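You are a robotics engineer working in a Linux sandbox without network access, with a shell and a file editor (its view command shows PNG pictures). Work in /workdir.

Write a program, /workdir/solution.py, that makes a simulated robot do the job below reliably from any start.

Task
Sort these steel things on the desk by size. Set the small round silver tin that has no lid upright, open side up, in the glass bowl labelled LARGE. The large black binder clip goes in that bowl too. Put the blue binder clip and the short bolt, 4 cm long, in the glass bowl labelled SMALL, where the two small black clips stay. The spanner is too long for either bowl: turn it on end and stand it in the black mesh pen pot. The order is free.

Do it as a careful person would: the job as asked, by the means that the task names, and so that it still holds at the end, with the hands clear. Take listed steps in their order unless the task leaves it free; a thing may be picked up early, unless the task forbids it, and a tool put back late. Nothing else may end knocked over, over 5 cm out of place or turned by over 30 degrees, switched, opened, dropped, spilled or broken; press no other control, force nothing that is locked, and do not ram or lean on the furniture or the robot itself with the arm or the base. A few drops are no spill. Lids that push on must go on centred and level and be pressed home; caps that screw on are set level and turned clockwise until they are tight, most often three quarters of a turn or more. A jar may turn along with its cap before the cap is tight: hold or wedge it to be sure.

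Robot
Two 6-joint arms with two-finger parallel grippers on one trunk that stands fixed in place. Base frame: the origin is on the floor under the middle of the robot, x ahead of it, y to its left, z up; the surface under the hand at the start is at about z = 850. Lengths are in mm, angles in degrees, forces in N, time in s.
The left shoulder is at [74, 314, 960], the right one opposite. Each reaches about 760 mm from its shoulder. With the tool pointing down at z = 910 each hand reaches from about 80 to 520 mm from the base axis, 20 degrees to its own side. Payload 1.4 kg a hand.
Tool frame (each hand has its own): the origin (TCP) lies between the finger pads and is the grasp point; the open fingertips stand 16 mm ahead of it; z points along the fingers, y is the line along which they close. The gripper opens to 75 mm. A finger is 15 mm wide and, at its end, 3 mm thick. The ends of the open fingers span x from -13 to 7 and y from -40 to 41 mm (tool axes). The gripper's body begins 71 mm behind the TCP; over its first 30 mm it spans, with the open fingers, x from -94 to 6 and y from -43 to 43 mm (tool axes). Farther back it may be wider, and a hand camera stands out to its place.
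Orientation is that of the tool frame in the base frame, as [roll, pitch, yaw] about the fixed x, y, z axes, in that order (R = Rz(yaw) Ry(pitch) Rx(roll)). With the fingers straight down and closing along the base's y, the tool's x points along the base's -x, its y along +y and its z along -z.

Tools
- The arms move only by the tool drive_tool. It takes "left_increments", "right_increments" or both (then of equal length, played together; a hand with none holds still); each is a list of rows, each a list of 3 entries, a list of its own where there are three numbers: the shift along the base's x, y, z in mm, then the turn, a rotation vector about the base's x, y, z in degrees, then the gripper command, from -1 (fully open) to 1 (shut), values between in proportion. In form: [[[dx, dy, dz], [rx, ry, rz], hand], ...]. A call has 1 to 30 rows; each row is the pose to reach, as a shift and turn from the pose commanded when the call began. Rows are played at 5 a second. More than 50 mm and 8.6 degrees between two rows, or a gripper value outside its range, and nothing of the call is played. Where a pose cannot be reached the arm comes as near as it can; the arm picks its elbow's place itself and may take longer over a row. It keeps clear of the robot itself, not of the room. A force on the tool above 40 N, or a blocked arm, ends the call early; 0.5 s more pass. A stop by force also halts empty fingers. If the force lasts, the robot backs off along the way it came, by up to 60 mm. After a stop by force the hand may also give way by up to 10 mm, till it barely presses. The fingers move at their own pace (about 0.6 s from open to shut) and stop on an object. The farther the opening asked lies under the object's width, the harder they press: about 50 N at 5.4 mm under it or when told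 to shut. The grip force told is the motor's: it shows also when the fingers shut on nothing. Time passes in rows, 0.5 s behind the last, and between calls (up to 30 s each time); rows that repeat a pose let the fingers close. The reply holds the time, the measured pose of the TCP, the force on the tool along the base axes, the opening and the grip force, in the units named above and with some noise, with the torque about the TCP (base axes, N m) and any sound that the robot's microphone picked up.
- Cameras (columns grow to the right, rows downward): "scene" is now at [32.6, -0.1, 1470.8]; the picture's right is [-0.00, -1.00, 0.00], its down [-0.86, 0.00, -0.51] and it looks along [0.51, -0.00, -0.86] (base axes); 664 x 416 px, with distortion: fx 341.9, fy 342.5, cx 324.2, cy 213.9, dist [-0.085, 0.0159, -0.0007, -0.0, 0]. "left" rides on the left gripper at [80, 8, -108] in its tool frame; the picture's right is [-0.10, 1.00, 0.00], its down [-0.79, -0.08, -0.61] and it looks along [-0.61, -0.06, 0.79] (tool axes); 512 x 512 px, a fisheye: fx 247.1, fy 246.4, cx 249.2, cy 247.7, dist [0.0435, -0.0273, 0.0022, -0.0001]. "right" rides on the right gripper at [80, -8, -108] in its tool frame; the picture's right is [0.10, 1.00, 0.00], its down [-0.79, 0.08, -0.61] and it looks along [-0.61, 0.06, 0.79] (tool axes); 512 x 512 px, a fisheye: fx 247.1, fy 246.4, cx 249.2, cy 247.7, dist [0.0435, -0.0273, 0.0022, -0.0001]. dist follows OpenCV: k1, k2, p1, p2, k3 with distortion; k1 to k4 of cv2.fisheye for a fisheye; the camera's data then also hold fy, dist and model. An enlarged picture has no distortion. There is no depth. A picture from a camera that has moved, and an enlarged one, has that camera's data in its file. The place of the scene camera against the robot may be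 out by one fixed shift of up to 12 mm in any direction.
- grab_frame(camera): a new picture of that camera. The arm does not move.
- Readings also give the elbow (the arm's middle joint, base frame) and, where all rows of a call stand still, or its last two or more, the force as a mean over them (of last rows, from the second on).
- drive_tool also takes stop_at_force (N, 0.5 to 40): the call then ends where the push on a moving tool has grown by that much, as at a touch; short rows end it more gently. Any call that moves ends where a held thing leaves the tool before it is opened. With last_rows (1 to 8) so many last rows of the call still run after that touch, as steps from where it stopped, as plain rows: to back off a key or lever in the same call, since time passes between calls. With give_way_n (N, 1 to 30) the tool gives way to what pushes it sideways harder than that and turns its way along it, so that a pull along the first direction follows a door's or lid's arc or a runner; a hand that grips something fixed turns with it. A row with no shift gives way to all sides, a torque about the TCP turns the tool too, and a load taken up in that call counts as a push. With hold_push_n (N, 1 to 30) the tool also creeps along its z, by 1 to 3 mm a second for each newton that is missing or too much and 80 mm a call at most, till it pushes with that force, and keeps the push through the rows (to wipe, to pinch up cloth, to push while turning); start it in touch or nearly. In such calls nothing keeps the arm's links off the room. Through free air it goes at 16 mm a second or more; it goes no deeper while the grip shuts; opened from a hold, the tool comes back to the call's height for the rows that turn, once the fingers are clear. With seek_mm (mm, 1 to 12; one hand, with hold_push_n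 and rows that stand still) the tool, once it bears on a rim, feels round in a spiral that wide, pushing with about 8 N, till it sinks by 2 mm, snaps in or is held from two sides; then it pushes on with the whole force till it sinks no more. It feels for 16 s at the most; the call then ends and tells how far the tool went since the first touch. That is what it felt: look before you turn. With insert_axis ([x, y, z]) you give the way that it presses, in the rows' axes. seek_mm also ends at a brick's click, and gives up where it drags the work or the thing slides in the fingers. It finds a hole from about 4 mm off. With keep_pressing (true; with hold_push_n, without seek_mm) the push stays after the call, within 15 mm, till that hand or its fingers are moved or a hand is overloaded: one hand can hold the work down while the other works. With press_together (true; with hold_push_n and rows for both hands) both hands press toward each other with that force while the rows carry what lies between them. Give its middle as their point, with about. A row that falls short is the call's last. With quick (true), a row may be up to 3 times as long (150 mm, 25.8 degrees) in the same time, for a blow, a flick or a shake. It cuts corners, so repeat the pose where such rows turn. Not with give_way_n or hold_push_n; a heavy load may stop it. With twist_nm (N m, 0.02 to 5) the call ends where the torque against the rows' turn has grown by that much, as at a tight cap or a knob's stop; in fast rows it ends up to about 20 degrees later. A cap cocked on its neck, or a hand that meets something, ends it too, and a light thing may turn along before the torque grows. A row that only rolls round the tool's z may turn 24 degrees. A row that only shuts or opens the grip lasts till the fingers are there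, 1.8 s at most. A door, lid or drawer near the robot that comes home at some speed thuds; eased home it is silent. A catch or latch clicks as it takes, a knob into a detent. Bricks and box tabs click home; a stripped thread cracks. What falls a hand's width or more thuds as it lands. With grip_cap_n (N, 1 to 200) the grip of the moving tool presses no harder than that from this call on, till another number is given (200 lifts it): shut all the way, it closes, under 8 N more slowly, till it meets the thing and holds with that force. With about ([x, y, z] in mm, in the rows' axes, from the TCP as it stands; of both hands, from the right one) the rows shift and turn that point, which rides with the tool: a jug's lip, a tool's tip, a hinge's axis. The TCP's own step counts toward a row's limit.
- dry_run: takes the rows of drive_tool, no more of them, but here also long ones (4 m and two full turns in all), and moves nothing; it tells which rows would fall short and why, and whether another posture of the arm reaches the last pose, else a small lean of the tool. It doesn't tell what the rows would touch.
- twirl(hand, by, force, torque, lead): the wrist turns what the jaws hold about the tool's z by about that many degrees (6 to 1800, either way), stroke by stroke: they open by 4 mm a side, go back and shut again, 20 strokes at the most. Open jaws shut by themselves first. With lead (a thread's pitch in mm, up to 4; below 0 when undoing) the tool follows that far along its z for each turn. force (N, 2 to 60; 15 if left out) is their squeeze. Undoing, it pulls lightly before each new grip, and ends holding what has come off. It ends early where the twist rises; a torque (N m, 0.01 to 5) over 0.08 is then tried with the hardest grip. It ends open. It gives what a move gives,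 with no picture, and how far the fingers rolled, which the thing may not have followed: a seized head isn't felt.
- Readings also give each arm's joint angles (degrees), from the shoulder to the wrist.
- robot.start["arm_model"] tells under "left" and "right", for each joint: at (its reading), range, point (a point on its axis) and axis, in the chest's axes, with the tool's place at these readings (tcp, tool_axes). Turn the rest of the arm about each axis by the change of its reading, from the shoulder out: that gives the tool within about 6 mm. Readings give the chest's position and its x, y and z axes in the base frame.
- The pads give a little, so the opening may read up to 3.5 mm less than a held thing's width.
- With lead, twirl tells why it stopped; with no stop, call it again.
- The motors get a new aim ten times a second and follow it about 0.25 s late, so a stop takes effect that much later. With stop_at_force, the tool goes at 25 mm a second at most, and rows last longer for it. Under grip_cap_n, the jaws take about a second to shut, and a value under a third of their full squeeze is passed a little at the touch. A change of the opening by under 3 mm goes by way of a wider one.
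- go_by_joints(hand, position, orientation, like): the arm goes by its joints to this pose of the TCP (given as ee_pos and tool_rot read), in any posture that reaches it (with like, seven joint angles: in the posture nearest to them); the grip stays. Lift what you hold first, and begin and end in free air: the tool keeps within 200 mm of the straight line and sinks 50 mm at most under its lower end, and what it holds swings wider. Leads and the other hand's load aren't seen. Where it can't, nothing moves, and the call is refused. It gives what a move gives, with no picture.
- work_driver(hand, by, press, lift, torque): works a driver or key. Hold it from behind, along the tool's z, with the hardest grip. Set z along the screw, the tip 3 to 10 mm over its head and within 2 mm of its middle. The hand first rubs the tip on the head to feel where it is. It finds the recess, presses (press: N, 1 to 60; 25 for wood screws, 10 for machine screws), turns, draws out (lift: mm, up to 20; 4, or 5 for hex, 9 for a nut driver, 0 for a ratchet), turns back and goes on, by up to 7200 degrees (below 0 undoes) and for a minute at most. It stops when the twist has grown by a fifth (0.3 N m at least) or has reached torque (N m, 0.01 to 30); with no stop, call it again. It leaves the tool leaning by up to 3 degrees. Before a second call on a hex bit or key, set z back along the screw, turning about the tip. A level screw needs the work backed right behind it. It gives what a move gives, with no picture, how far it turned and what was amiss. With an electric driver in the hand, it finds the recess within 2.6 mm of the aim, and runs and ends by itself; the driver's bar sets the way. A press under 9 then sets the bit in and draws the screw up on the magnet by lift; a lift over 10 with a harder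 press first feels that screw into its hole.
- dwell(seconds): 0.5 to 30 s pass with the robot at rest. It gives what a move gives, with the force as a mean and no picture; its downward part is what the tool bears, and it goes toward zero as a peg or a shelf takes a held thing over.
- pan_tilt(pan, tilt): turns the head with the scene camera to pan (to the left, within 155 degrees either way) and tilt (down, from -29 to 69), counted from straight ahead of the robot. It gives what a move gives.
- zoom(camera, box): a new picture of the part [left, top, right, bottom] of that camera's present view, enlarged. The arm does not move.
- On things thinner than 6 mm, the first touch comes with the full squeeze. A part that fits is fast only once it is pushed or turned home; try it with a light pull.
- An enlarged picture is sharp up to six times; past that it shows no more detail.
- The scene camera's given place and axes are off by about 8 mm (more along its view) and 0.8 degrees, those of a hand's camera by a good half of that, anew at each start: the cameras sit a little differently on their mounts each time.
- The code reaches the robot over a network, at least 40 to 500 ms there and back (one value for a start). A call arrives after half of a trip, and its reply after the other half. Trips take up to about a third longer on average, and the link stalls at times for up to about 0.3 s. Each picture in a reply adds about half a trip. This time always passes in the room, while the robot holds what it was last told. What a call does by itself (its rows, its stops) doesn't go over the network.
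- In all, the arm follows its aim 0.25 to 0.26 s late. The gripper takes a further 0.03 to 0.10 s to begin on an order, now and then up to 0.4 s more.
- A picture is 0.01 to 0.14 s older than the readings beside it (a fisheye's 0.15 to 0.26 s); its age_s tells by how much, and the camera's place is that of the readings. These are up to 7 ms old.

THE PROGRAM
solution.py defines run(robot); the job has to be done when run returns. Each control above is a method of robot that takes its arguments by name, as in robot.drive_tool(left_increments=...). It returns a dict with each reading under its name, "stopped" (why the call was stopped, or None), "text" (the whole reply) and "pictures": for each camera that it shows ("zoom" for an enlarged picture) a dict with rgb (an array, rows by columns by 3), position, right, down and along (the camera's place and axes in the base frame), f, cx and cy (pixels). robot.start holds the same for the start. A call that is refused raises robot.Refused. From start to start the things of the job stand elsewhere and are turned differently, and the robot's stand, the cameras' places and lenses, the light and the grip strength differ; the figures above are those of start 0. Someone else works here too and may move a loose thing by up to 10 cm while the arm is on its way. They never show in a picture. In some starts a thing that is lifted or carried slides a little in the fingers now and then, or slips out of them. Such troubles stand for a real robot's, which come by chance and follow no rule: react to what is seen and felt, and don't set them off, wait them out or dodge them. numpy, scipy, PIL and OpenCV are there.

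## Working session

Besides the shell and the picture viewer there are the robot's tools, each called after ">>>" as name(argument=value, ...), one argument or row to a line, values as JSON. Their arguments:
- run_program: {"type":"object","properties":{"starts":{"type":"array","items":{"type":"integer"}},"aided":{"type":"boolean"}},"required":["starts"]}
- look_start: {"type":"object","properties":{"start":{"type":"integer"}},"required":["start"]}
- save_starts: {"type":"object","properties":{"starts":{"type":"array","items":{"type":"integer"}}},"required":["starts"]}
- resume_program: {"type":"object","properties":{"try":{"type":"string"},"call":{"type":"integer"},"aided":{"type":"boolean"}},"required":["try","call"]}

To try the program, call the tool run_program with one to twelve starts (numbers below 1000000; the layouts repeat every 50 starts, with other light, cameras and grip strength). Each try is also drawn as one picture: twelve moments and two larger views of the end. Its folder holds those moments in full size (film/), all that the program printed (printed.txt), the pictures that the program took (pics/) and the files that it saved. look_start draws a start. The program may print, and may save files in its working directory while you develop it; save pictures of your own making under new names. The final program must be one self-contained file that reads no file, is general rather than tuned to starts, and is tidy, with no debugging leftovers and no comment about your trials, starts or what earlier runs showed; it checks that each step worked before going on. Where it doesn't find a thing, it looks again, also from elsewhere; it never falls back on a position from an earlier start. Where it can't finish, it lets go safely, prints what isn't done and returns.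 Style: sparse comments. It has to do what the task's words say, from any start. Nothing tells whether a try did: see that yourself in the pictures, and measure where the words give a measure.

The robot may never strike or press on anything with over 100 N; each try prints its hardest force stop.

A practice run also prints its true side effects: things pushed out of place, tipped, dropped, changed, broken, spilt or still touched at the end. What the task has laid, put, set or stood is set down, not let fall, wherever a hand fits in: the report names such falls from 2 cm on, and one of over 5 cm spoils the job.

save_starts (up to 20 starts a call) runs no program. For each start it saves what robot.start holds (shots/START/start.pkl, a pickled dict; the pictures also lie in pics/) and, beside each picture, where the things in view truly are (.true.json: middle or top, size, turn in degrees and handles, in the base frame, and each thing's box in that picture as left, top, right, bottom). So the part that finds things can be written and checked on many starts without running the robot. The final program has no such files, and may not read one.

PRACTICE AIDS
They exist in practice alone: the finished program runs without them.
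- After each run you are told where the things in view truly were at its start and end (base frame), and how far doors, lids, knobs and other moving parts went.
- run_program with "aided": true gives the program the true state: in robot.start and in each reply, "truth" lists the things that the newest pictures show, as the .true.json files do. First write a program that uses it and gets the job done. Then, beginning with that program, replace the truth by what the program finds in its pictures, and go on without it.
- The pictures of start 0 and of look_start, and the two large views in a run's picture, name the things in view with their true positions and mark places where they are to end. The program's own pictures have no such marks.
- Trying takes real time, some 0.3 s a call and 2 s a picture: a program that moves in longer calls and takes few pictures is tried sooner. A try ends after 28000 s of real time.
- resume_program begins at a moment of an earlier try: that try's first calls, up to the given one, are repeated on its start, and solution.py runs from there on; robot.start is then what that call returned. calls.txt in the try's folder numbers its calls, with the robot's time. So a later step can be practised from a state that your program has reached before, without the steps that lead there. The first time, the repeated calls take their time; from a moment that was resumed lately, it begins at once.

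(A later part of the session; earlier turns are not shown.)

```bash
cd /workdir; ls -la . src dev; cat src/p1_geom.py
```

```text
.:
total 56
drwxr-xr-x  9 agent agent 4096 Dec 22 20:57 .
drwxr-xr-x 22 root  root  4096 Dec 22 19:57 ..
drwxr-xr-x  2 agent agent 4096 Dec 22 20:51 dev
-rw-r--r--  1 agent agent  878 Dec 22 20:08 mont.py
drwxr-xr-x  2 agent agent 4096 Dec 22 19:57 pics
drwxr-xr-x  9 agent agent 4096 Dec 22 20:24 runs
drwxr-xr-x 22 agent agent 4096 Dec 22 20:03 shots
-rw-r--r--  1 agent agent 8372 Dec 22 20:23 solution.py
drwxr-xr-x  2 agent agent 4096 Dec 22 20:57 src
drwxr-xr-x  3 agent agent 4096 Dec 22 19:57 start0
-rw-r--r--  1 agent agent  638 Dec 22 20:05 tab.py
drwxr-xr-x  2 agent agent 4096 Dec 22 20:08 v

dev:
total 304
drwxr-xr-x 2 agent agent   4096 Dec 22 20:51 .
drwxr-xr-x 9 agent agent   4096 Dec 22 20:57 ..
-rw-r--r-- 1 agent agent    535 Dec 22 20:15 a1.py
-rw-r--r-- 1 agent agent   2089 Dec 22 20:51 a10.py
-rw-r--r-- 1 agent agent   3208 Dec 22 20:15 a2.py
-rw-r--r-- 1 agent agent   4057 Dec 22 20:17 a3.py
-rw-r--r-- 1 agent agent   2108 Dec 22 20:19 a4.py
-rw-r--r-- 1 agent agent    714 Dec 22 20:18 a5.py
-rw-r--r-- 1 agent agent    816 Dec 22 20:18 a6.py
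-rw-r--r-- 1 agent agent   3997 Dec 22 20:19 a7.py
-rw-r--r-- 1 agent agent   2230 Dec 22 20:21 a8.py
-rw-r--r-- 1 agent agent    796 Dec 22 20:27 a9.py
-rw-r--r-- 1 agent agent   5642 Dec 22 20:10 base0.py
-rw-r--r-- 1 agent agent   1442 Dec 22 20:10 exp1.py
-rw-r--r-- 1 agent agent   2730 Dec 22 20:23 exp2.py
-rw-r--r-- 1 agent agent 121079 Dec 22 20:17 poses.pkl
-rw-r--r-- 1 agent agent 122785 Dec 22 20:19 poses2.pkl
lrwxrwxrwx 1 agent agent      7 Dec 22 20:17 runs -> ../runs

src:
total 36
drwxr-xr-x 2 agent agent  4096 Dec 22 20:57 .
drwxr-xr-x 9 agent agent  4096 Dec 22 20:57 ..
-rw-r--r-- 1 agent agent 11662 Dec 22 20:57 p1_geom.py
-rw-r--r-- 1 agent agent 16235 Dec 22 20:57 p2_vision.py
"""Sorts the steel things on the desk into the two glass bowls and the pen pot.

The scene camera maps the desk. Each arm is calibrated against that map with its hand camera,
grasps and set-downs are planned over a height map, and every step is checked by sight or touch.
Lengths are in mm and angles in degrees.
"""
import copy
import itertools

import cv2
import numpy as np
from scipy.ndimage import gaussian_filter1d, map_coordinates
from scipy.optimize import least_squares
from scipy.spatial.transform import Rotation

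DESK = 850.0
UP = np.array([0.0, 0.0, 1.0])
DOWNWARD = np.diag([-1.0, 1.0, -1.0])
JOINTS = [0, 1, 3, 4, 5, 6]
STROKE = 75.0


class Setback(Exception):
    """A step did not work out; the job goes on from a new look at the desk."""


# ---------------------------------------------------------------- geometry

def unit(v):
    v = np.asarray(v, float)
    return v / (np.linalg.norm(v, axis=-1, keepdims=True) + 1e-12)


def turn(vector):
    return Rotation.from_rotvec(np.asarray(vector, float), degrees=True).as_matrix()


def turn_between(to, start):
    return Rotation.from_matrix(to @ np.swapaxes(start, -1, -2)).as_rotvec(degrees=True)


def attitude(yaw, pitch=0.0, roll=0.0):
    """Tool axes with the fingers leaning by pitch toward the heading yaw and by roll to its left."""
    angles = np.stack(np.broadcast_arrays(yaw, -np.asarray(pitch, float), roll), -1)
    return Rotation.from_euler("ZYX", angles, degrees=True).as_matrix() @ DOWNWARD


def combinations(*values):
    return np.array(list(itertools.product(*values)), float).T


def circle(centre, radius, count=24):
    angle = np.arange(count) * 2 * np.pi / count
    return np.asarray(centre, float) + radius * np.stack([np.cos(angle), np.sin(angle), 0 * angle], 1)


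def drum(x, y, radius, bottom, top):
    return np.vstack([circle([x, y, bottom], radius), circle([x, y, top], radius)])


def block(xs, ys, zs):
    return combinations(xs, ys, zs).T


def along(start, end, spacing):
    count = int(np.linalg.norm(np.subtract(end, start)) / spacing) + 2
    return np.linspace(start, end, count)


def blur(image, sigma):
    return cv2.GaussianBlur(image, (0, 0), sigma)


def grow(mask, radius):
    size = 2 * int(round(radius)) + 1
    return cv2.dilate(mask.astype(np.uint8), cv2.getStructuringElement(cv2.MORPH_ELLIPSE, (size, size))) > 0


def fill_hull(image, pixels, value):
    hull = cv2.convexHull(np.round(np.clip(pixels, -3000, 5000) * 16).astype(np.int32))
    cv2.fillConvexPoly(image, hull, value, shift=4)


def cast(points, eye, height=DESK):
    """Where the rays from eye through the points meet a level plane."""
    drop = np.maximum(eye[2] - points[..., 2:], 0.08 * (eye[2] - height))
    return eye + (points - eye) * (eye[2] - height) / drop


class Grid:
    """A level raster whose columns run along x and rows along y."""

    def __init__(self, low, high, step):
        self.low, self.step = np.array(low[:2], float), step
        self.shape = tuple(np.round((np.array(high[:2]) - self.low)[::-1] / step).astype(int) + 1)

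    @classmethod
    def around(cls, centre, reach, step):
        reach = np.ceil(reach / step) * step
        return cls(np.subtract(centre[:2], reach), np.add(centre[:2], reach), step)

    def points(self, height=DESK):
        rows, columns = np.indices(self.shape, np.float32)
        return np.dstack([self.low[0] + columns * self.step, self.low[1] + rows * self.step, 0 * rows + height])

    def cells(self, points):
        return (points[..., :2] - self.low) / self.step

    def place(self, cell):
        return np.append(self.low + np.asarray(cell) * self.step, DESK)

    def cover(self, hulls):
        mask = np.zeros(self.shape, np.uint8)
        for points in hulls:
            fill_hull(mask, self.cells(points), 1)
        return mask > 0

    def read(self, image, points):
        cells = np.rint(self.cells(points)).astype(np.int32)
        return image[np.clip(cells[..., 1], 0, self.shape[0] - 1), np.clip(cells[..., 0], 0, self.shape[1] - 1)]


class Chain:
    """The nominal kinematics of one arm, for many postures at once."""

    def __init__(self, model, chest):
        self.start = np.array(model["at"])[JOINTS]
        self.limits = np.array(model["range"])[JOINTS]
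        self.pivots = np.array(model["point"])[JOINTS] + chest
        self.axes = unit(np.array(model["axis"])[JOINTS])
        self.tcp = np.array(model["tcp"]) + chest
        self.tool = Rotation.from_matrix(np.array(model["tool_axes"]).T).as_matrix()

    def forward(self, q):
        q = np.atleast_2d(q)
        rotation, shift = np.tile(np.eye(3), (len(q), 1, 1)), np.zeros((len(q), 3))
        pivots, axes = [], []
        for joint in range(6):
            pivots.append(rotation @ self.pivots[joint] + shift)
            axes.append(rotation @ self.axes[joint])
            rotation = rotation @ turn((q[:, joint] - self.start[joint])[:, None] * self.axes[joint])
            shift = pivots[-1] - rotation @ self.pivots[joint]
        return rotation @ self.tcp + shift, rotation @ self.tool, np.stack(pivots, 1), np.stack(axes, 1)

    def seed(self, p, R):
        radial = unit((p + R @ WRIST - self.pivots[0]) * [1, 1, 0])
        lean = np.degrees(np.arctan2((R[:, :, 2] * radial).sum(1), -R[:, 2, 2]))
        q = np.tile([0.0, 30.0, 75.0, 75.0, 90.0, 0.0], (len(p), 1))
        q[:, 0] = np.degrees(np.arctan2(radial[:, 1], radial[:, 0])) * self.axes[0, 2]
        q[:, 3] -= lean
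        for joint, axis in ((4, 2), (5, 0)):
            _, now, _, axes = self.forward(q)
            have, want = now[:, :, axis], R[:, :, axis]
            q[:, joint] += np.degrees(np.arctan2((np.cross(have, want) * axes[:, joint]).sum(1), (have * want).sum(1)))
        return q

    def inverse(self, p, R, seed=None):
        """Joint angles for the poses, and how far each one falls short."""
        p, R = np.reshape(p, (-1, 3)), np.reshape(R, (-1, 3, 3))
        count = max(len(p), len(R))
        p, R = np.broadcast_to(p, (count, 3)), np.broadcast_to(R, (count, 3, 3))
        q = self.seed(p, R) if seed is None else np.array(np.broadcast_to(seed, (count, 6)))
        for _ in range(14):
            q = np.clip(q, *self.limits.T)
            at, tool, pivots, axes = self.forward(q)
            error = np.hstack([p - at, 4 * turn_between(R, tool)])
            if np.abs(error).max() < 0.01:
                break
            slope = np.concatenate([np.radians(np.cross(axes, at[:, None] - pivots)), 4 * axes], 2)
            step = np.linalg.solve(slope @ slope.transpose(0, 2, 1) + 0.02 * np.eye(6), slope @ error[..., None])[..., 0]
            q = q + step * np.minimum(1, 25 / (np.abs(step).max(1, keepdims=True) + 1e-9))
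        return np.clip(q, *self.limits.T), np.linalg.norm(error, axis=1)


# ---------------------------------------------------------------- shapes

WRIST = np.array([-44.0, 0.0, -166.5])
FINGERTIP = np.array([6.7, 0.0, 15.0])


def finger_section(depth, opening, side):
    """The corners of one finger's cross section, at a depth behind its tip."""
    back = np.interp(depth, [0, 53, 76], [-4, -58, -94])
    thick = np.interp(depth, [0, 25, 70], [3, 7, 27])
    rib = max(back, -18)
    outline = [(7, 0), (7, thick), (rib, thick if rib > back else 3 + 0.12 * depth), (back, 3 + 0.12 * depth), (back, 0)]
    return np.array([(x, side * (opening / 2 + y), 16 - depth) for x, y in outline])


def hand_hulls(opening):
    fingers = [np.vstack([finger_section(depth, opening, side) for depth in span])
               for side in (-1, 1) for span in ((0, 25), (25, 53), (53, 80))]
    return fingers + [block((-94, 7), (-opening / 2 - 28, opening / 2 + 28), (-62, -76)),
                      block((-94, 7), (-44, 44), (-66, -92)), drum(-44, 0, 30, -90, -140)]


def hand_points(opening):
    """Points on the outside of the gripper, its camera and the wrist, in the tool frame."""
    points = []
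    for side, depth in itertools.product((-1, 1), (0, 4, 9, 15, 21, 27, 33, 39, 45, 51, 58, 66, 76)):
        corners = finger_section(depth, opening, side)
        points += [along(a, b, 9)[:-1] for a, b in zip(corners[:-1], corners[1:])] + [corners[-1:]]
    points.append(block(np.linspace(-94, 7, 7), np.linspace(-44, 44, 6), (-66, -92)))
    points += [circle([-44, 0, z], 34, 10) for z in (-110, -135, -160, -185)]
    points.append(block(np.linspace(-5, 70, 8), (-9, 9), (-109, -121)))
    points.append(block((69, 85, 101), (-20, 0, 20), (-97, -113, -129)))
    return np.unique(np.vstack(points).round(1), axis=0).astype(np.float32)


class Shape:
    """A thing as convex parts, in a frame on the desk whose y is the line it is gripped along."""

    def __init__(self, colour, parts, width, grips, wires=(), faces=(), holes=()):
        self.colour, self.parts, self.width, self.grips = colour, parts, width, grips
        self.wires, self.faces, self.holes = wires, faces, holes
        self.height = max(part[:, 2].max() for part in parts)
        corners = [along(a, b, 5) for part in parts if len(part) == 8 for a, b in itertools.combinations(part, 2)]
        corners += list(parts) + [along(a, b, 4) for wire in wires for a, b in zip(wire[:-1], wire[1:])]
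        points = np.vstack(corners)
        self.points = points[np.unique(np.round(points / 4), axis=0, return_index=True)[1]].astype(np.float32)
        self.reach = np.linalg.norm(points[:, :2], axis=1).max()


def binder_clip(colour, scale):
    body = np.vstack([block([-10.5], (-16, 16), (0, 14)), block([11.5], (-16, 16), (3.5, 9))])
    half = np.array([(11, 5.5), (28, 2.6), (38, 6.8), (43, 4.8), (45, 0)])
    loop = np.vstack([half, half[-2::-1] * [1, -1]])
    wires = [np.column_stack([loop, np.interp(loop[:, 0], (11, 45), heights)]) for heights in ((8, 7), (4, 1))]
    return Shape(colour, [body * scale], 32 * scale, [-3 * scale], [wire * scale for wire in wires])


def rod(start, end, radius, height):
    return drum(0, 0, radius, start, end)[:, [2, 0, 1]] + [0, 0, height]


SHAPES = {
    "tin": Shape("steel", [drum(0, 0, 20, 0, 19)], 40, [0], faces=[circle([0, 0, 19], 19.3)]),
    "large clip": binder_clip("dark", 1.0),
    "blue clip": binder_clip("blue", 0.6),
    "bolt": Shape("steel", [rod(-21, -15.5, 6.4, 6)] + [rod(x, x + 12, 3.6, 5) for x in (-15.5, -3.5, 8.5)], 7.2, [0, 5]),
    "spanner": Shape("steel", [drum(-76.5, 0, 10.3, 0, 9), block((-68, 36), (-6.3, 6.3), (2, 6.5)),
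                               np.vstack([block([36], (-6.4, 6.4), (2, 6.5)), block([61], (-8.6, 8.6), (2, 6.5))]),
                               drum(73, 0, 14.3, 1, 7)], 12.6, [-48, -40, 36, 44],
                     holes=[drum(-76.5, 0, 6, 5, 9), block((67, 90), (-6, 6), (1, 7))]),
}

# rim: radius, height above the desk, and the width of the dark line it draws
RIMS = {"bowl": (51.05, 54.5, 3.0), "pot": (38.5, 94.5, 4.5)}
# radius against height of the surface that is met from above
PROFILES = {"bowl": ([0, 22, 30, 37, 43, 47, 49, 49.5, 53], [6, 6, 7.5, 12, 20, 31, 43, 56, 56]),
            "pot": ([0, 35, 35.5, 41], [3, 3, 98, 98])}


class Thing:
    def __init__(self, kind, at, yaw=0.0, score=0.0):
        self.kind, self.at, self.yaw, self.score = kind, np.array(at, float), yaw, score

    def placed(self, points):
        return points @ turn(self.yaw * UP).T + self.at

    def hulls(self):
        if self.kind in PROFILES:
            radii, heights = PROFILES[self.kind]
            foot = 45 if self.kind == "bowl" else radii[-1]
            return [np.vstack([circle(self.at, foot), circle(self.at + heights[-1] * UP, radii[-1])])]
        shape = SHAPES[self.kind]
        return [self.placed(part) for part in (*shape.parts, *shape.wires)]
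```

```bash
cd /workdir; cat src/p2_vision.py
```

```text
# ---------------------------------------------------------------- vision

class View:
    """A picture with its camera; blind marks the pixels that do not show the room."""

    def __init__(self, picture):
        self.rgb = picture["rgb"]
        self.eye = np.array(picture["position"], float)
        axes = np.column_stack([picture["right"], picture["down"], picture["along"]])
        self.axes = Rotation.from_matrix(axes).as_matrix()
        self.focal = np.array([picture["f"], picture.get("fy", picture["f"])], float)
        self.middle = np.array([picture["cx"], picture["cy"]], float)
        self.lens = np.array(picture.get("dist", np.zeros(5)), float)
        self.fisheye = picture.get("model") == "fisheye"
        self.bright = np.log(self.rgb.mean(2, dtype=np.float32) + 8)
        self.blind = np.zeros(self.bright.shape, np.uint8)
        if self.fisheye:
            inside = np.zeros_like(self.blind)
            fill_hull(inside, np.argwhere(blur(self.bright, 2) > np.log(40))[:, ::-1], 1)
            self.blind[grow(inside == 0, 6)] = 1

    def moved(self, error, pivot=None):
        """The same picture with its camera shifted by error[:3] and turned by error[3:]."""
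        pivot = self.eye if pivot is None else pivot
        other, rotation = copy.copy(self), turn(error[3:])
        other.eye, other.axes = pivot + error[:3] + rotation @ (self.eye - pivot), rotation @ self.axes
        return other

    def project(self, points):
        local, k = (points - self.eye) @ self.axes, self.lens
        if self.fisheye:
            radius = np.hypot(local[..., 0], local[..., 1]) + 1e-9
            angle = np.arctan2(radius, local[..., 2])
            a2 = np.minimum(angle, 1.25) ** 2
            flat = local[..., :2] * (angle * (1 + a2 * (k[0] + a2 * (k[1] + a2 * (k[2] + a2 * k[3])))) / radius)[..., None]
        else:
            flat = local[..., :2] / np.maximum(local[..., 2:], 1e-3)
            if k.any():
                r2 = np.minimum((flat ** 2).sum(-1, keepdims=True), 2.5)
                flat = flat * (1 + r2 * (k[0] + r2 * k[1]) + 2 * (flat @ k[3:1:-1])[..., None]) + r2 * k[3:1:-1]
        return flat * self.focal + self.middle

    def hide(self, hulls, margin):
        mask = np.zeros_like(self.blind)
        for points in hulls:
            dense = np.vstack([points, (points[:, None] + points[None]).reshape(-1, 3) / 2])
            dense = dense[unit(dense - self.eye) @ self.axes[:, 2] > 0.2]
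            if len(dense):
                fill_hull(mask, self.project(dense), 1)
        self.blind = self.blind | grow(mask, margin)

    def shows(self, pixels):
        return map_coordinates(self.blind, [pixels[..., 1], pixels[..., 0]], order=0, cval=1) == 0

    def flatten(self, grid, height=DESK):
        """The picture laid onto a level plane, and where that is valid."""
        points = grid.points(height)
        pixels = self.project(points).astype(np.float32)
        shrink = grid.step * self.focal[0] / np.linalg.norm(points.mean((0, 1)) - self.eye)
        source = self.rgb.astype(np.float32)
        rgb = cv2.remap(blur(source, 0.35 * shrink) if shrink > 1.3 else source, pixels, None, cv2.INTER_LINEAR)
        valid = cv2.remap(self.blind, pixels, None, cv2.INTER_NEAREST, borderValue=1) == 0
        return rgb, ~grow(~valid, 1) & (unit(points - self.eye)[..., 2] < -0.2)


def smooth_over(image, weight, sigma):
    """A wide blur that leaves out the pixels without weight."""
    size, shrink = weight.shape[::-1], max(1.0, sigma / 3)
    small = tuple(max(2, int(n / shrink)) for n in size)
    stack = np.dstack([image * (weight[..., None] if image.ndim == 3 else weight), weight]).astype(np.float32)
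    stack = blur(cv2.resize(stack, small, interpolation=cv2.INTER_AREA), sigma / shrink)
    mean = image[weight > 0].mean(0) if weight.any() else 0
    result = cv2.resize((stack[..., :-1] + 1e-3 * mean) / (stack[..., -1:] + 1e-3), size, interpolation=cv2.INTER_LINEAR)
    return result.astype(np.float32)


def edge_field(image, floor):
    """Edge strength and direction, the same for light on dark as for dark on light."""
    gx, gy = (cv2.Sobel(image, cv2.CV_32F, *order, scale=0.125) for order in ((1, 0), (0, 1)))
    return np.dstack([gx * gx - gy * gy, 2 * gx * gy]) / (gx * gx + gy * gy + floor ** 2)[..., None]


class Plan:
    """A top view that tells how each pixel stands out from the wood around it."""

    def __init__(self, grid, rgb, valid, eye):
        self.grid, self.rgb, self.valid, self.eye = grid, rgb, valid, eye
        log = np.log(rgb + 6)
        self.bright = log.mean(2)
        tone = np.dstack([self.bright, blur(log[..., 2] - log[..., 0], 0.6 / grid.step),
                          blur(log[..., 0] - log[..., 1], 0.6 / grid.step)])
        warm = valid & (tone[..., 1] <= np.percentile(tone[valid][:, 1], 60)) if valid.any() else ~valid
        wood = np.median(tone[warm], 0)
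        for limit in (0.13, 0.08, 0.07):
            off = np.abs(tone - wood)
            wood = smooth_over(tone, valid & (off[..., 0] < 0.45) & (off[..., 1:].max(2) < limit), 14 / grid.step)
        light, cool, red = np.moveaxis(tone - wood, 2, 0)
        dark = np.clip((-light - 0.4) / 0.35, 0, 1)
        grey = np.maximum(np.clip((cool - 0.05) / 0.1, 0, 1), np.clip((light - 0.15) / 0.15, 0, 1))
        blue = np.clip((tone[..., 1] - 0.2) / 0.3, 0, 1) * np.clip((cool - 0.5) / 0.2, 0, 1)
        self.layers = {"dark": dark * (1 - blue), "blue": blue, "pink": np.clip((red - 0.2) / 0.1, 0, 1),
                       "steel": grey * (1 - blue) * np.clip((light + 1.2) / 0.3, 0, 1)}
        self.layers["any"] = np.maximum.reduce([dark, grey, self.layers["pink"]])

    @classmethod
    def of(cls, view, centre, reach, step, height=DESK):
        grid = Grid.around(centre, reach, step)
        return cls(grid, *view.flatten(grid, height), view.eye)

    def exclude(self, hulls, margin):
        self.valid = self.valid & ~grow(self.grid.cover(cast(h, self.eye) for h in hulls), margin / self.grid.step)


def stencil(thing, eye, step):
    """Masks of how the thing looks from eye on a raster centred on it."""
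    shape = SHAPES[thing.kind]
    flat = [[cast(thing.placed(points), eye) for points in group]
            for group in (shape.parts, shape.wires, shape.faces, shape.holes)]
    reach = np.abs(np.vstack(sum(flat, []))[:, :2] - thing.at[:2]).max(0) + 5
    grid = Grid.around(thing.at, reach, step)
    body, face, hole = (grid.cover(flat[k]) for k in (0, 2, 3))
    wire = np.zeros(grid.shape, np.uint8)
    cv2.polylines(wire, [np.round(grid.cells(w) * 16).astype(np.int32) for w in flat[1]], False, 1,
                  max(1, round(1.2 / step)), shift=4)
    wire = (wire > 0) & ~body
    border = grow(body, 3.5 / step) & ~grow(body, 0.6 / step) & ~grow(wire, 1.5 / step) & ~hole
    edges = edge_field(blur((body * 1.0 + face).astype(np.float32), max(0.7, 0.6 / step)), 0.15 * step) * ~hole[..., None]
    return body & ~hole, border, wire, edges.astype(np.float32)


def match(plan, kind, centre, shift, yaws):
    """The best fit of a thing's outline within shift of centre, over the given headings."""
    grid, shape = plan.grid, SHAPES[kind]
    margin = int((shape.reach + 6 * shape.height + shift + 12) / grid.step)
    middle = np.rint(grid.cells(centre)).astype(int)
    window = np.float32([[1, 0, margin - middle[0]], [0, 1, margin - middle[1]]])

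    def crop(image):
        return cv2.warpAffine(image.astype(np.float32), window, (2 * margin + 1,) * 2, flags=cv2.INTER_NEAREST)

    valid = crop(plan.valid)
    colour, anything = crop(plan.layers[shape.colour]) * valid, crop(plan.layers["any"]) * valid
    edges = edge_field(blur(crop(plan.bright), max(0.7, 0.5 / grid.step)), 0.04 * grid.step)
    edges = (edges * ~grow(valid == 0, 2)[..., None]).astype(np.float32)
    span, best = int(np.ceil(shift / grid.step)), Thing(kind, centre, 0.0, -1.0)

    def total(image, mask):
        rows, columns = mask.shape[0] // 2 + span, mask.shape[1] // 2 + span
        part = image[margin - rows:margin + rows + 1, margin - columns:margin + columns + 1]
        return cv2.matchTemplate(part, mask.astype(np.float32), cv2.TM_CCORR)

    for yaw in yaws:
        body, border, wire, outline = stencil(Thing(kind, grid.place(middle), yaw), plan.eye, grid.step)
        if max(body.shape) // 2 + span > margin:
            continue
        seen = total(valid, body) / body.sum()
        share = np.maximum(seen, 0.6)
        score = total(colour, body) / (share * body.sum())
        score -= total(colour, border) / np.maximum(total(valid, border), 0.3 * border.sum())
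        score += total(edges, outline) / (share * np.linalg.norm(outline, axis=2).sum())
        if wire.any():
            score += 0.3 * (total(anything, wire) + 0.3 * total(1 - valid, wire)) / wire.sum() - 0.2
        _, top, _, cell = cv2.minMaxLoc(score / 2)
        if top > best.score:
            best = Thing(kind, grid.place(middle + np.array(cell) - span), yaw, top)
            best.seen = seen[cell[1], cell[0]]
    return best


def headings(kind, around=0.0, span=180.0, fineness=1.0):
    if kind == "tin":
        return [0.0]
    step = fineness * 150 / SHAPES[kind].reach
    count = int(np.ceil(span / step))
    return around + np.arange(-count, count + (span < 180)) * span / count


def refine(view, guess, shift, span, others=()):
    """Measures a thing near a guess of its place."""
    shape = SHAPES[guess.kind]
    reach = shape.reach + shift + 2 * shape.height + 25
    for step, fineness in ((1.0, 1.0), (0.5, 0.25)):
        plan = Plan.of(view, guess.at, reach, step)
        plan.exclude([hull for other in others for hull in other.hulls()], 1)
        guess = match(plan, guess.kind, guess.at, shift, headings(guess.kind, guess.yaw, span, fineness))
        shift, span = 2.5, 200 / shape.reach
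    return guess


def search(plan, kind):
    """Likely places of a thing anywhere in a plan, the best first."""
    shape, step = SHAPES[kind], plan.grid.step
    area = stencil(Thing(kind, DESK * UP), 1e4 * UP, 1.0)[0].sum()
    mask = ((plan.layers[shape.colour] > 0.5) & plan.valid).astype(np.uint8)
    count, _, stats, _ = cv2.connectedComponentsWithStats(cv2.morphologyEx(mask, cv2.MORPH_CLOSE, np.ones((5, 5))))
    found = []
    for left, top, width, height, size in stats[1:]:
        if 0.2 * area < size * step ** 2 < area + 4500 and max(width, height) * step < 300:
            centre = plan.grid.place([left + width / 2, top + height / 2])
            spare = max(width, height) * step / 2 - (shape.reach if kind == "spanner" else 0)
            found.append(match(plan, kind, centre, abs(spare) + 12, headings(kind, fineness=2)))
    return sorted(found, key=lambda thing: -thing.score)


def rim_points(view, vessel, reach, count=90):
    """Where the dark line of a rim lies: model points, pixels, normals, and the share in view."""
    radius, height, width = RIMS[vessel.kind]
    points = circle(vessel.at + height * UP, radius, count)
    pixels = view.project(points)
    tangent = unit(np.roll(pixels, -1, 0) - np.roll(pixels, 1, 0))
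    normal = tangent[:, ::-1] * [1, -1]
    scale = view.focal[0] / np.linalg.norm(points.mean(0) - view.eye)
    line, reach = max(width * scale, 1.6), max(reach * scale, 1.5)
    flank = int(round(2 * line))
    offsets = np.arange(-int(2 * reach) - flank - 1, int(2 * reach) + flank + 2) / 2
    probes = pixels[:, None] + offsets[:, None] * normal[:, None]
    profile = np.mean([map_coordinates(view.bright, np.moveaxis(probes + k * tangent[:, None], 2, 0)[::-1],
                                       order=1, mode="nearest") for k in (-1, 0, 1)], 0)
    profile = gaussian_filter1d(profile, line / 2, axis=1)
    before, after = profile[:, :-2 * flank], profile[:, 2 * flank:]
    depth = 0.6 * np.minimum(before, after) + 0.2 * (before + after) - profile[:, flank:-flank]
    peak = depth[:, 1:-1].argmax(1) + 1
    a, b, c = (depth[np.arange(count), peak + k] for k in (-1, 0, 1))
    offset = offsets[flank + peak] + 0.25 * np.clip((a - c) / (a - 2 * b + c - 1e-9), -1, 1)
    visible = view.shows(probes[:, [0, len(offsets) // 2, -1]]).all(1) & (view.eye[2] > points[0, 2] + 10)
    good = visible & (b > 0.12) & (b >= np.maximum(a, c))
    return points[good], (pixels + offset[:, None] * normal)[good], normal[good] / scale, visible.mean()


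def fit_rim(view, vessel, reaches=(8, 4, 2, 2)):
    """The vessel moved onto its rim in the picture; its score is the share of the visible rim found."""
    vessel = Thing(vessel.kind, vessel.at)
    for reach in reaches:
        points, pixels, normals, vessel.seen = rim_points(view, vessel, reach)
        if len(points) < 10:
            vessel.score = 0.0
            return vessel
        centre = vessel.at + RIMS[vessel.kind][1] * UP

        def misfit(x):
            moved = points + [x[0], x[1], 0] + (points - centre) * x[2] / 50
            return np.append(((view.project(moved) - pixels) * normals).sum(1), x * [0.02, 0.02, 0.5])

        fit = least_squares(misfit, np.zeros(3), loss="cauchy", f_scale=reach / 4)
        vessel.at = vessel.at + [*fit.x[:2], 0]
        vessel.score = (np.abs(fit.fun[:-3]) < 1.2).sum() / (90 * vessel.seen)
    return vessel


def find_rims(plan, kind, count):
    """Candidate places of a kind of vessel, from the round dark lines in a plan."""
    radius, height, width = RIMS[kind]
    step, zoom = plan.grid.step, (plan.eye[2] - DESK) / (plan.eye[2] - DESK - height)
    size = 2 * int(width * zoom / step) + 3
    lines = np.minimum(cv2.morphologyEx(plan.bright, cv2.MORPH_BLACKHAT, np.ones((size, size))), 0.5) * plan.valid
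    rows, columns = np.indices((2 * int((radius * zoom + 14) / step) + 1,) * 2)
    distance = np.hypot(rows - rows.mean(), columns - columns.mean()) * step
    votes = np.full(lines.shape, -1, np.float32)
    for stretch in (0.955, 0.97, 0.985, 1.0, 1.015, 1.03, 1.045):
        off = distance - radius * zoom * stretch
        ring, outside = np.abs(off) < 1.2, np.abs(off - 6) < 1.5
        votes = np.maximum(votes, cv2.filter2D(lines, -1, (ring / ring.sum() - outside / outside.sum()).astype(np.float32)))
    found = []
    for _ in range(count):
        cell = cv2.minMaxLoc(votes)[3]
        cv2.circle(votes, cell, int(25 / step), -1, -1)
        found.append(Thing(kind, cast(plan.grid.place(cell), plan.eye, DESK + height) - height * UP))
    return found


def grain(bright, mask, scale):
    """Band-passed brightness with its contrast evened out."""
    mask = mask.astype(np.float32)
    near, far = (blur(bright * mask, s) / (blur(mask, s) + 1e-4) for s in (scale, 3.5 * scale))
    detail = (near - far) * mask
    return detail / np.sqrt(blur(detail * detail, 4 * scale) + 0.006 ** 2)


class Atlas:
    """The desk as the scene camera sees it, against which the hand cameras are placed."""

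    def __init__(self, plan, desk, vessels):
        self.plan, self.vessels = plan, vessels
        self.bright = blur(plan.bright, 0.8)
        self.usable = plan.valid & desk
        self.wood = self.usable & ~grow((blur(plan.layers["any"], 1.0) > 0.4) & ~grow(~desk, 16), 4)

    def patch(self, view, step, flat_only, reach=330):
        """The map and the picture on one raster, and where the two can be compared."""
        centre = view.eye + unit(view.axes[:, 2] * [1, 1, 0]) * 60
        grid = Grid.around(centre, min(reach, 2.2 * (view.eye[2] - DESK) + 40), step)
        points = grid.points()
        rgb, mask = view.flatten(grid)
        mask &= unit(points - view.eye)[..., 2] < -0.38
        cells = self.plan.grid.cells(points).astype(np.float32)
        known = (self.wood if flat_only else self.usable).astype(np.uint8)
        if flat_only and mask.sum() > 100:
            odd = Plan(grid, rgb, mask, view.eye).layers["any"] > 0.5
            mask &= ~grow(odd & (self.plan.grid.read(self.inland, points)), 4 / step)
        raised = [cast(hull, eye) for v in self.vessels for hull in v.hulls() for eye in (view.eye, self.plan.eye)]
        known = (cv2.remap(known, cells, None, cv2.INTER_NEAREST) > 0) & ~grow(grid.cover(raised), 6 / step)
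        return points, cv2.remap(self.bright, cells, None, cv2.INTER_LINEAR), np.log(rgb + 6).mean(2), known, mask
```

```bash
cd /workdir; cat dev/base0.py; cat dev/a7.py
```

```text
import numpy as np, cv2, pickle, time
from scipy.spatial.transform import Rotation as Rot
JOINTS=[0,1,3,4,5,6]
def unit(v):
    v=np.asarray(v,float); return v/np.linalg.norm(v,axis=-1,keepdims=True)
def rotv(v): return Rot.from_rotvec(np.asarray(v,float),degrees=True).as_matrix()
def logr(R): return Rot.from_matrix(R).as_rotvec(degrees=True)
DOWN=np.diag([-1.,1.,-1.])
def tool_rot(yaw,lean=0.,toward=0.):
    a=np.radians(toward)
    return rotv(lean*np.array([np.sin(a),-np.cos(a),0]))@rotv([0,0,yaw])@DOWN
class Chain:
    def __init__(s,model,chest):
        s.q0=np.array(model['at'])[JOINTS]; s.lim=np.array(model['range'])[JOINTS]
        s.pt=np.array(model['point'])[JOINTS]+chest; s.ax=unit(np.array(model['axis'])[JOINTS])
        s.p0=np.array(model['tcp'])+chest; s.R0=Rot.from_matrix(np.array(model['tool_axes']).T).as_matrix()
    def fk(s,q,full=False):
        q=np.atleast_2d(q); n=len(q)
        R=np.tile(np.eye(3),(n,1,1)); t=np.zeros((n,3)); pts=[]; axs=[]
        for j in range(6):
            pts.append(R@s.pt[j]+t); axs.append(R@s.ax[j])
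            R=R@rotv((q[:,j]-s.q0[j])[:,None]*s.ax[j])
            t=pts[-1]-R@s.pt[j]
        out=(R@s.p0+t,R@s.R0)
        return out+(np.stack(pts,1),np.stack(axs,1)) if full else out
    def ik(s,p,R,seed=None,iters=30):
        p=np.atleast_2d(p); R=R.reshape(-1,3,3); n=max(len(p),len(R))
        p=np.broadcast_to(p,(n,3)); R=np.broadcast_to(R,(n,3,3))
        if seed is None:
            q=np.tile([0,45,85,45,90,0.],(n,1))
            q[:,0]=np.degrees(np.arctan2(p[:,1]-s.pt[0,1],p[:,0]-s.pt[0,0]))*s.ax[0,2]
            _,Rs,_,ax=s.fk(q,True)
            x=np.einsum('nij,ni->nj',Rs,R[:,:,0])
            q[:,5]=np.degrees(np.arctan2(x[:,1],x[:,0]))*np.sign((ax[:,5]*Rs[:,:,2]).sum(1))
        else: q=np.array(np.broadcast_to(seed,(n,6)),float)
        for _ in range(iters):
            pp,RR,pts,ax=s.fk(q,True)
            e=np.hstack([p-pp,4*logr(R@RR.transpose(0,2,1))])
            J=np.concatenate([np.radians(np.cross(ax,pp[:,None]-pts)),4*ax],2)
            dq=np.linalg.solve(J@J.transpose(0,2,1)+0.02*np.eye(6),J@e[...,None])[...,0]
            dq*=np.minimum(1,20/(np.abs(dq).max(1,keepdims=True)+1e-9))
            q=np.clip(q+dq,s.lim[:,0],s.lim[:,1])
        return q,np.linalg.norm(e,axis=1)
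class Cam:
    def __init__(s,pic):
        s.rgb=pic.get('rgb'); s.p=np.array(pic['position'],float)
        s.R=Rot.from_matrix(np.column_stack([pic['right'],pic['down'],pic['along']])).as_matrix()
        s.f=np.array([pic['f'],pic.get('fy',pic['f'])]); s.c=np.array([pic['cx'],pic['cy']])
        s.model=pic.get('model'); s.k=np.array(pic.get('dist',np.zeros(5)),float)
    def project(s,P):
        X=(np.asarray(P,float)-s.p)@s.R; k=s.k
        if s.model=='fisheye':
            r=np.hypot(X[...,0],X[...,1])+1e-9; t=np.arctan2(r,X[...,2]); t2=np.minimum(t,1.25)**2
            uv=X[...,:2]*(t*(1+t2*(k[0]+t2*(k[1]+t2*(k[2]+t2*k[3]))))/r)[...,None]
        else:
            uv=X[...,:2]/np.maximum(X[...,2:],1e-3); r2=np.minimum((uv**2).sum(-1),3); x,y=uv[...,0],uv[...,1]
            uv=uv*(1+r2*(k[0]+r2*k[1]))[...,None]+np.stack([2*k[2]*x*y+k[3]*(r2+2*x*x),k[2]*(r2+2*y*y)+2*k[3]*x*y],-1)
        return uv*s.f+s.c
    def rays(s,px):
        px=np.asarray(px,float); K=np.array([[s.f[0],0,s.c[0]],[0,s.f[1],s.c[1]],[0,0,1]])
        fn=cv2.fisheye.undistortPoints if s.model=='fisheye' else cv2.undistortPoints
        uv=fn(px.reshape(-1,1,2),K,s.k).reshape(px.shape)
        return unit(np.concatenate([uv,np.ones(px.shape[:-1]+(1,))],-1))@s.R.T
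    def on_plane(s,px,z):
        d=s.rays(px); return s.p+d*((z-s.p[2])/d[...,2:])
class Arm:
    def __init__(s,bot,side):
        s.bot=bot; s.side=side; s.sign=1 if side=='left' else -1
        st=bot.robot.start
        s.chain=Chain(st['arm_model'][side],np.array(st['chest position'])); s.grip=-1.
    @property
    def p(s): return np.array(s.bot.r[s.side+'_ee_pos'])
    @property
    def R(s): return Rot.from_euler('xyz',s.bot.r[s.side+'_tool_rot'],degrees=True).as_matrix()
    @property
    def q(s): return np.array(s.bot.r[s.side+'_joint angles'])[JOINTS]
    def play(s,rows,**kw):
        s.bot.r=s.bot.robot.drive_tool(**{s.side+'_increments':rows},**kw)
        s.bot.log.append(('drive',s.side,rows,kw,{k:v for k,v in s.bot.r.items() if k not in('text','pictures')}))
        return s.bot.r
    def move(s,p,R,step=35,hold=0,**kw):
        p0,R0=s.p,s.R
        q1,e=s.chain.ik(p,R); q1=q1[0]; q0=s.q
        n=int(min(28,max(np.linalg.norm(p-p0)/step,np.abs(q1-q0).max()/4)+1))
        t=np.arange(1,n+1)/n
        Rs=s.chain.fk(q0+t[:,None]*(q1-q0))[1]; Rs[-1]=R
        rows=[[((p-p0)*a).tolist(),logr(r@R0.T).tolist(),s.grip] for a,r in zip(t,Rs)]
        return s.play(rows+[rows[-1]]*hold,**kw)
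    def shift(s,d,n=1,hold=0,**kw):
        rows=[[(np.array(d)*(i+1)/n).tolist(),[0,0,0],s.grip] for i in range(n)]
        return s.play(rows+[rows[-1]]*hold,**kw)
class Bot:
    def __init__(s,robot):
        s.robot=robot; s.r=robot.start; s.log=[('start',{k:v for k,v in robot.start.items() if k!='text'})]
        s.arms={k:Arm(s,k) for k in('left','right')}
    def pic(s,cam,box=None,tag=None):
        r=s.robot.grab_frame(camera=cam) if box is None else s.robot.zoom(camera=cam,box=[int(b) for b in box])
        pic=r['pictures'][cam if box is None else 'zoom']
        s.log.append(('pic',cam,box,tag,pic,{k:v for k,v in s.r.items() if k not in('text','pictures')},r.get('truth')))
        return Cam(pic)
    def dwell(s,t=0.5):
        s.r=s.robot.dwell(seconds=t)
        s.log.append(('dwell',{k:v for k,v in s.r.items() if k not in('text','pictures')}))
from a2 import *
import time
np.set_printoptions(linewidth=200,suppress=True,precision=1)
def gripmask(rgbs):
    m=(np.percentile([r.mean(2) for r in rgbs],80,axis=0)<95)
    m=cv2.morphologyEx(m.astype(np.uint8),cv2.MORPH_OPEN,np.ones((3,3))); m[345:]=1
    return cv2.dilate(m,np.ones((9,9)))>0
def about(cam,x,tcp):
    c=copy.copy(cam); R=rotv(x[3:6]); c.p=tcp+x[:3]+R@(cam.p-tcp); c.R=R@cam.R; return c
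def samp(I,u,cv=0): return map_coordinates(I,[u[...,1],u[...,0]],order=1,cval=cv)
g=lambda a,s:cv2.GaussianBlur(a,(0,0),s)
def feat(l,m,s):
    m=m.astype(np.float32); l=l.astype(np.float32)
    d=(g(l*m,s)/(g(m,s)+1e-4)-g(l*m,3.5*s)/(g(m,3.5*s)+1e-4))*m
    return d/np.sqrt(g(d*d,4*s)+0.006**2)
S=2.
X,Y=np.meshgrid(np.arange(850,250,-S),np.arange(600,-600,-S),indexing='ij'); PP=np.stack([X,Y,0*X+850],-1)
def shadow(p,rings):
    m=np.zeros(X.shape,np.uint8)
    for c,r,w in rings:
        P=np.vstack([circle(c,r+8,24),circle([c[0],c[1],850],r+6,24)])
        if p[2]<c[2]+20: continue
        Q=p+(P-p)*((850-p[2])/(P[:,2]-p[2]))[:,None]
        cv2.fillConvexPoly(m,cv2.convexHull(np.stack([(600-Q[:,1])/S,(850-Q[:,0])/S],1).astype(np.int32)),1)
    return m>0
old=pickle.load(open('dev/poses.pkl','rb')); out=[]
for run in ['004_start0','004_start1','004_start3']:
    log=pickle.load(open(f'runs/{run}/log.pkl','rb'))
    M,W,xs,rings=pickle.load(open(f'runs/{run}/map.pkl','rb'))
    l0=np.log(g(M.mean(2),.8)[::2,::2]+8); W=cv2.erode(W.astype(np.uint8),np.ones((5,5)))[::2,::2]>0
    prof=np.median(l0[:,200:400],1); edge=X[np.argmin(np.diff(prof[150:-25]))+150,0]
    m0=W&~shadow(np.array([42,0,1480.]),rings)&(X>edge-10)&(X<edge+290)
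    for side in('left','right'):
        es=[e for e in log if e[0]=='pic' and e[1]==side]; os_=[o for o in old if o['run']==run and o['side']==side]
        gm=gripmask([e[4]['rgb'] for e in es]); gmf=gm.astype(np.float32)
        xm=np.median([o['x'] for o in os_],0)
        for e,o in zip(es,os_):
            cam=Cam(e[4]); L=lum(cam); tcp=o['tcp']; best=None
            for x in (o['x'],xm):
              for s,reach in ((4,5),(3,4),(2,3),(1.3,2),(1.,2),(1,1.5)):
                c=about(cam,x,tcp); u=c.project(PP).astype(np.float32)
                m=m0&(cv2.remap(gmf,u[...,0],u[...,1],1,borderValue=1)<.1)&~shadow(c.p,rings)&(unit(PP-c.p)[...,2]<-.45)
                A=feat(l0,m,s); B=feat(cv2.remap(L,u[...,0],u[...,1],1),m,s)
                mm=cv2.erode(m.astype(np.uint8),np.ones((3,3)))>0
                P=PP[mm]; uu=u[mm]; gy,gx=np.gradient((A+B)/2); G=np.stack([-gy[mm],-gx[mm]],1)/S
                # d(plane point)/d(pose)
                d=P-c.p; Jp=np.concatenate([np.tile(np.eye(3),(len(P),1,1)),np.radians(np.cross(np.eye(3)[None],(P-tcp-x[:3])[:,None])).transpose(0,2,1)],2)
                Jp=Jp[:,:2]-(d[:,:2]/d[:,2:])[:,:,None]*Jp[:,2:]
                J=np.einsum('ni,nij->nj',G,Jp); r=(B-A)[mm]
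                w=1/(1+g((B-A)**2,3*s)[mm]/.25)**2/(s*s*6)/.3
                H=J.T@(J*w[:,None]); b=J.T@(w*r)
                obs=[]
                for rg in rings:
                    Pk,uk,nk=ridge_points(c,L,*rg,reach,60); ok=samp(gmf,uk,1)<.5; obs.append((Pk[ok],uk[ok],nk[ok]))
                Pk,uk,nk=[np.vstack(a) for a in zip(*obs)]
                f=lambda z:((about(cam,z,tcp).project(Pk)-uk)*nk).sum(1)
                r0=f(x); Jr=np.stack([(f(x+.01*v)-r0)/.01 for v in np.eye(6)],1); wr=1/(1+(r0/(reach/3))**2)/.6**2/2
                H=H+Jr.T@(Jr*wr[:,None])+np.eye(6)*1e-3; b=b-Jr.T@(wr*r0)
                x=x+np.linalg.solve(H,b)
              sc=(A*B)[mm].sum()/np.sqrt((A*A)[mm].sum()*(B*B)[mm].sum())
              if best is None or sc>best[0]: best=(sc,x,H,np.median(np.abs(r0)))
            n=dict(o); n.update(x=best[1],H=best[2],score=best[0],med=best[3],sd=np.sqrt(np.diag(np.linalg.inv(best[2])))); out.append(n)
            if run=='004_start0' and side=='right': print(o['x'],'->',n['x'],round(n['score'],2),n['sd'],n['med'].round(2))
pickle.dump(out,open('dev/poses2.pkl','wb'))
```

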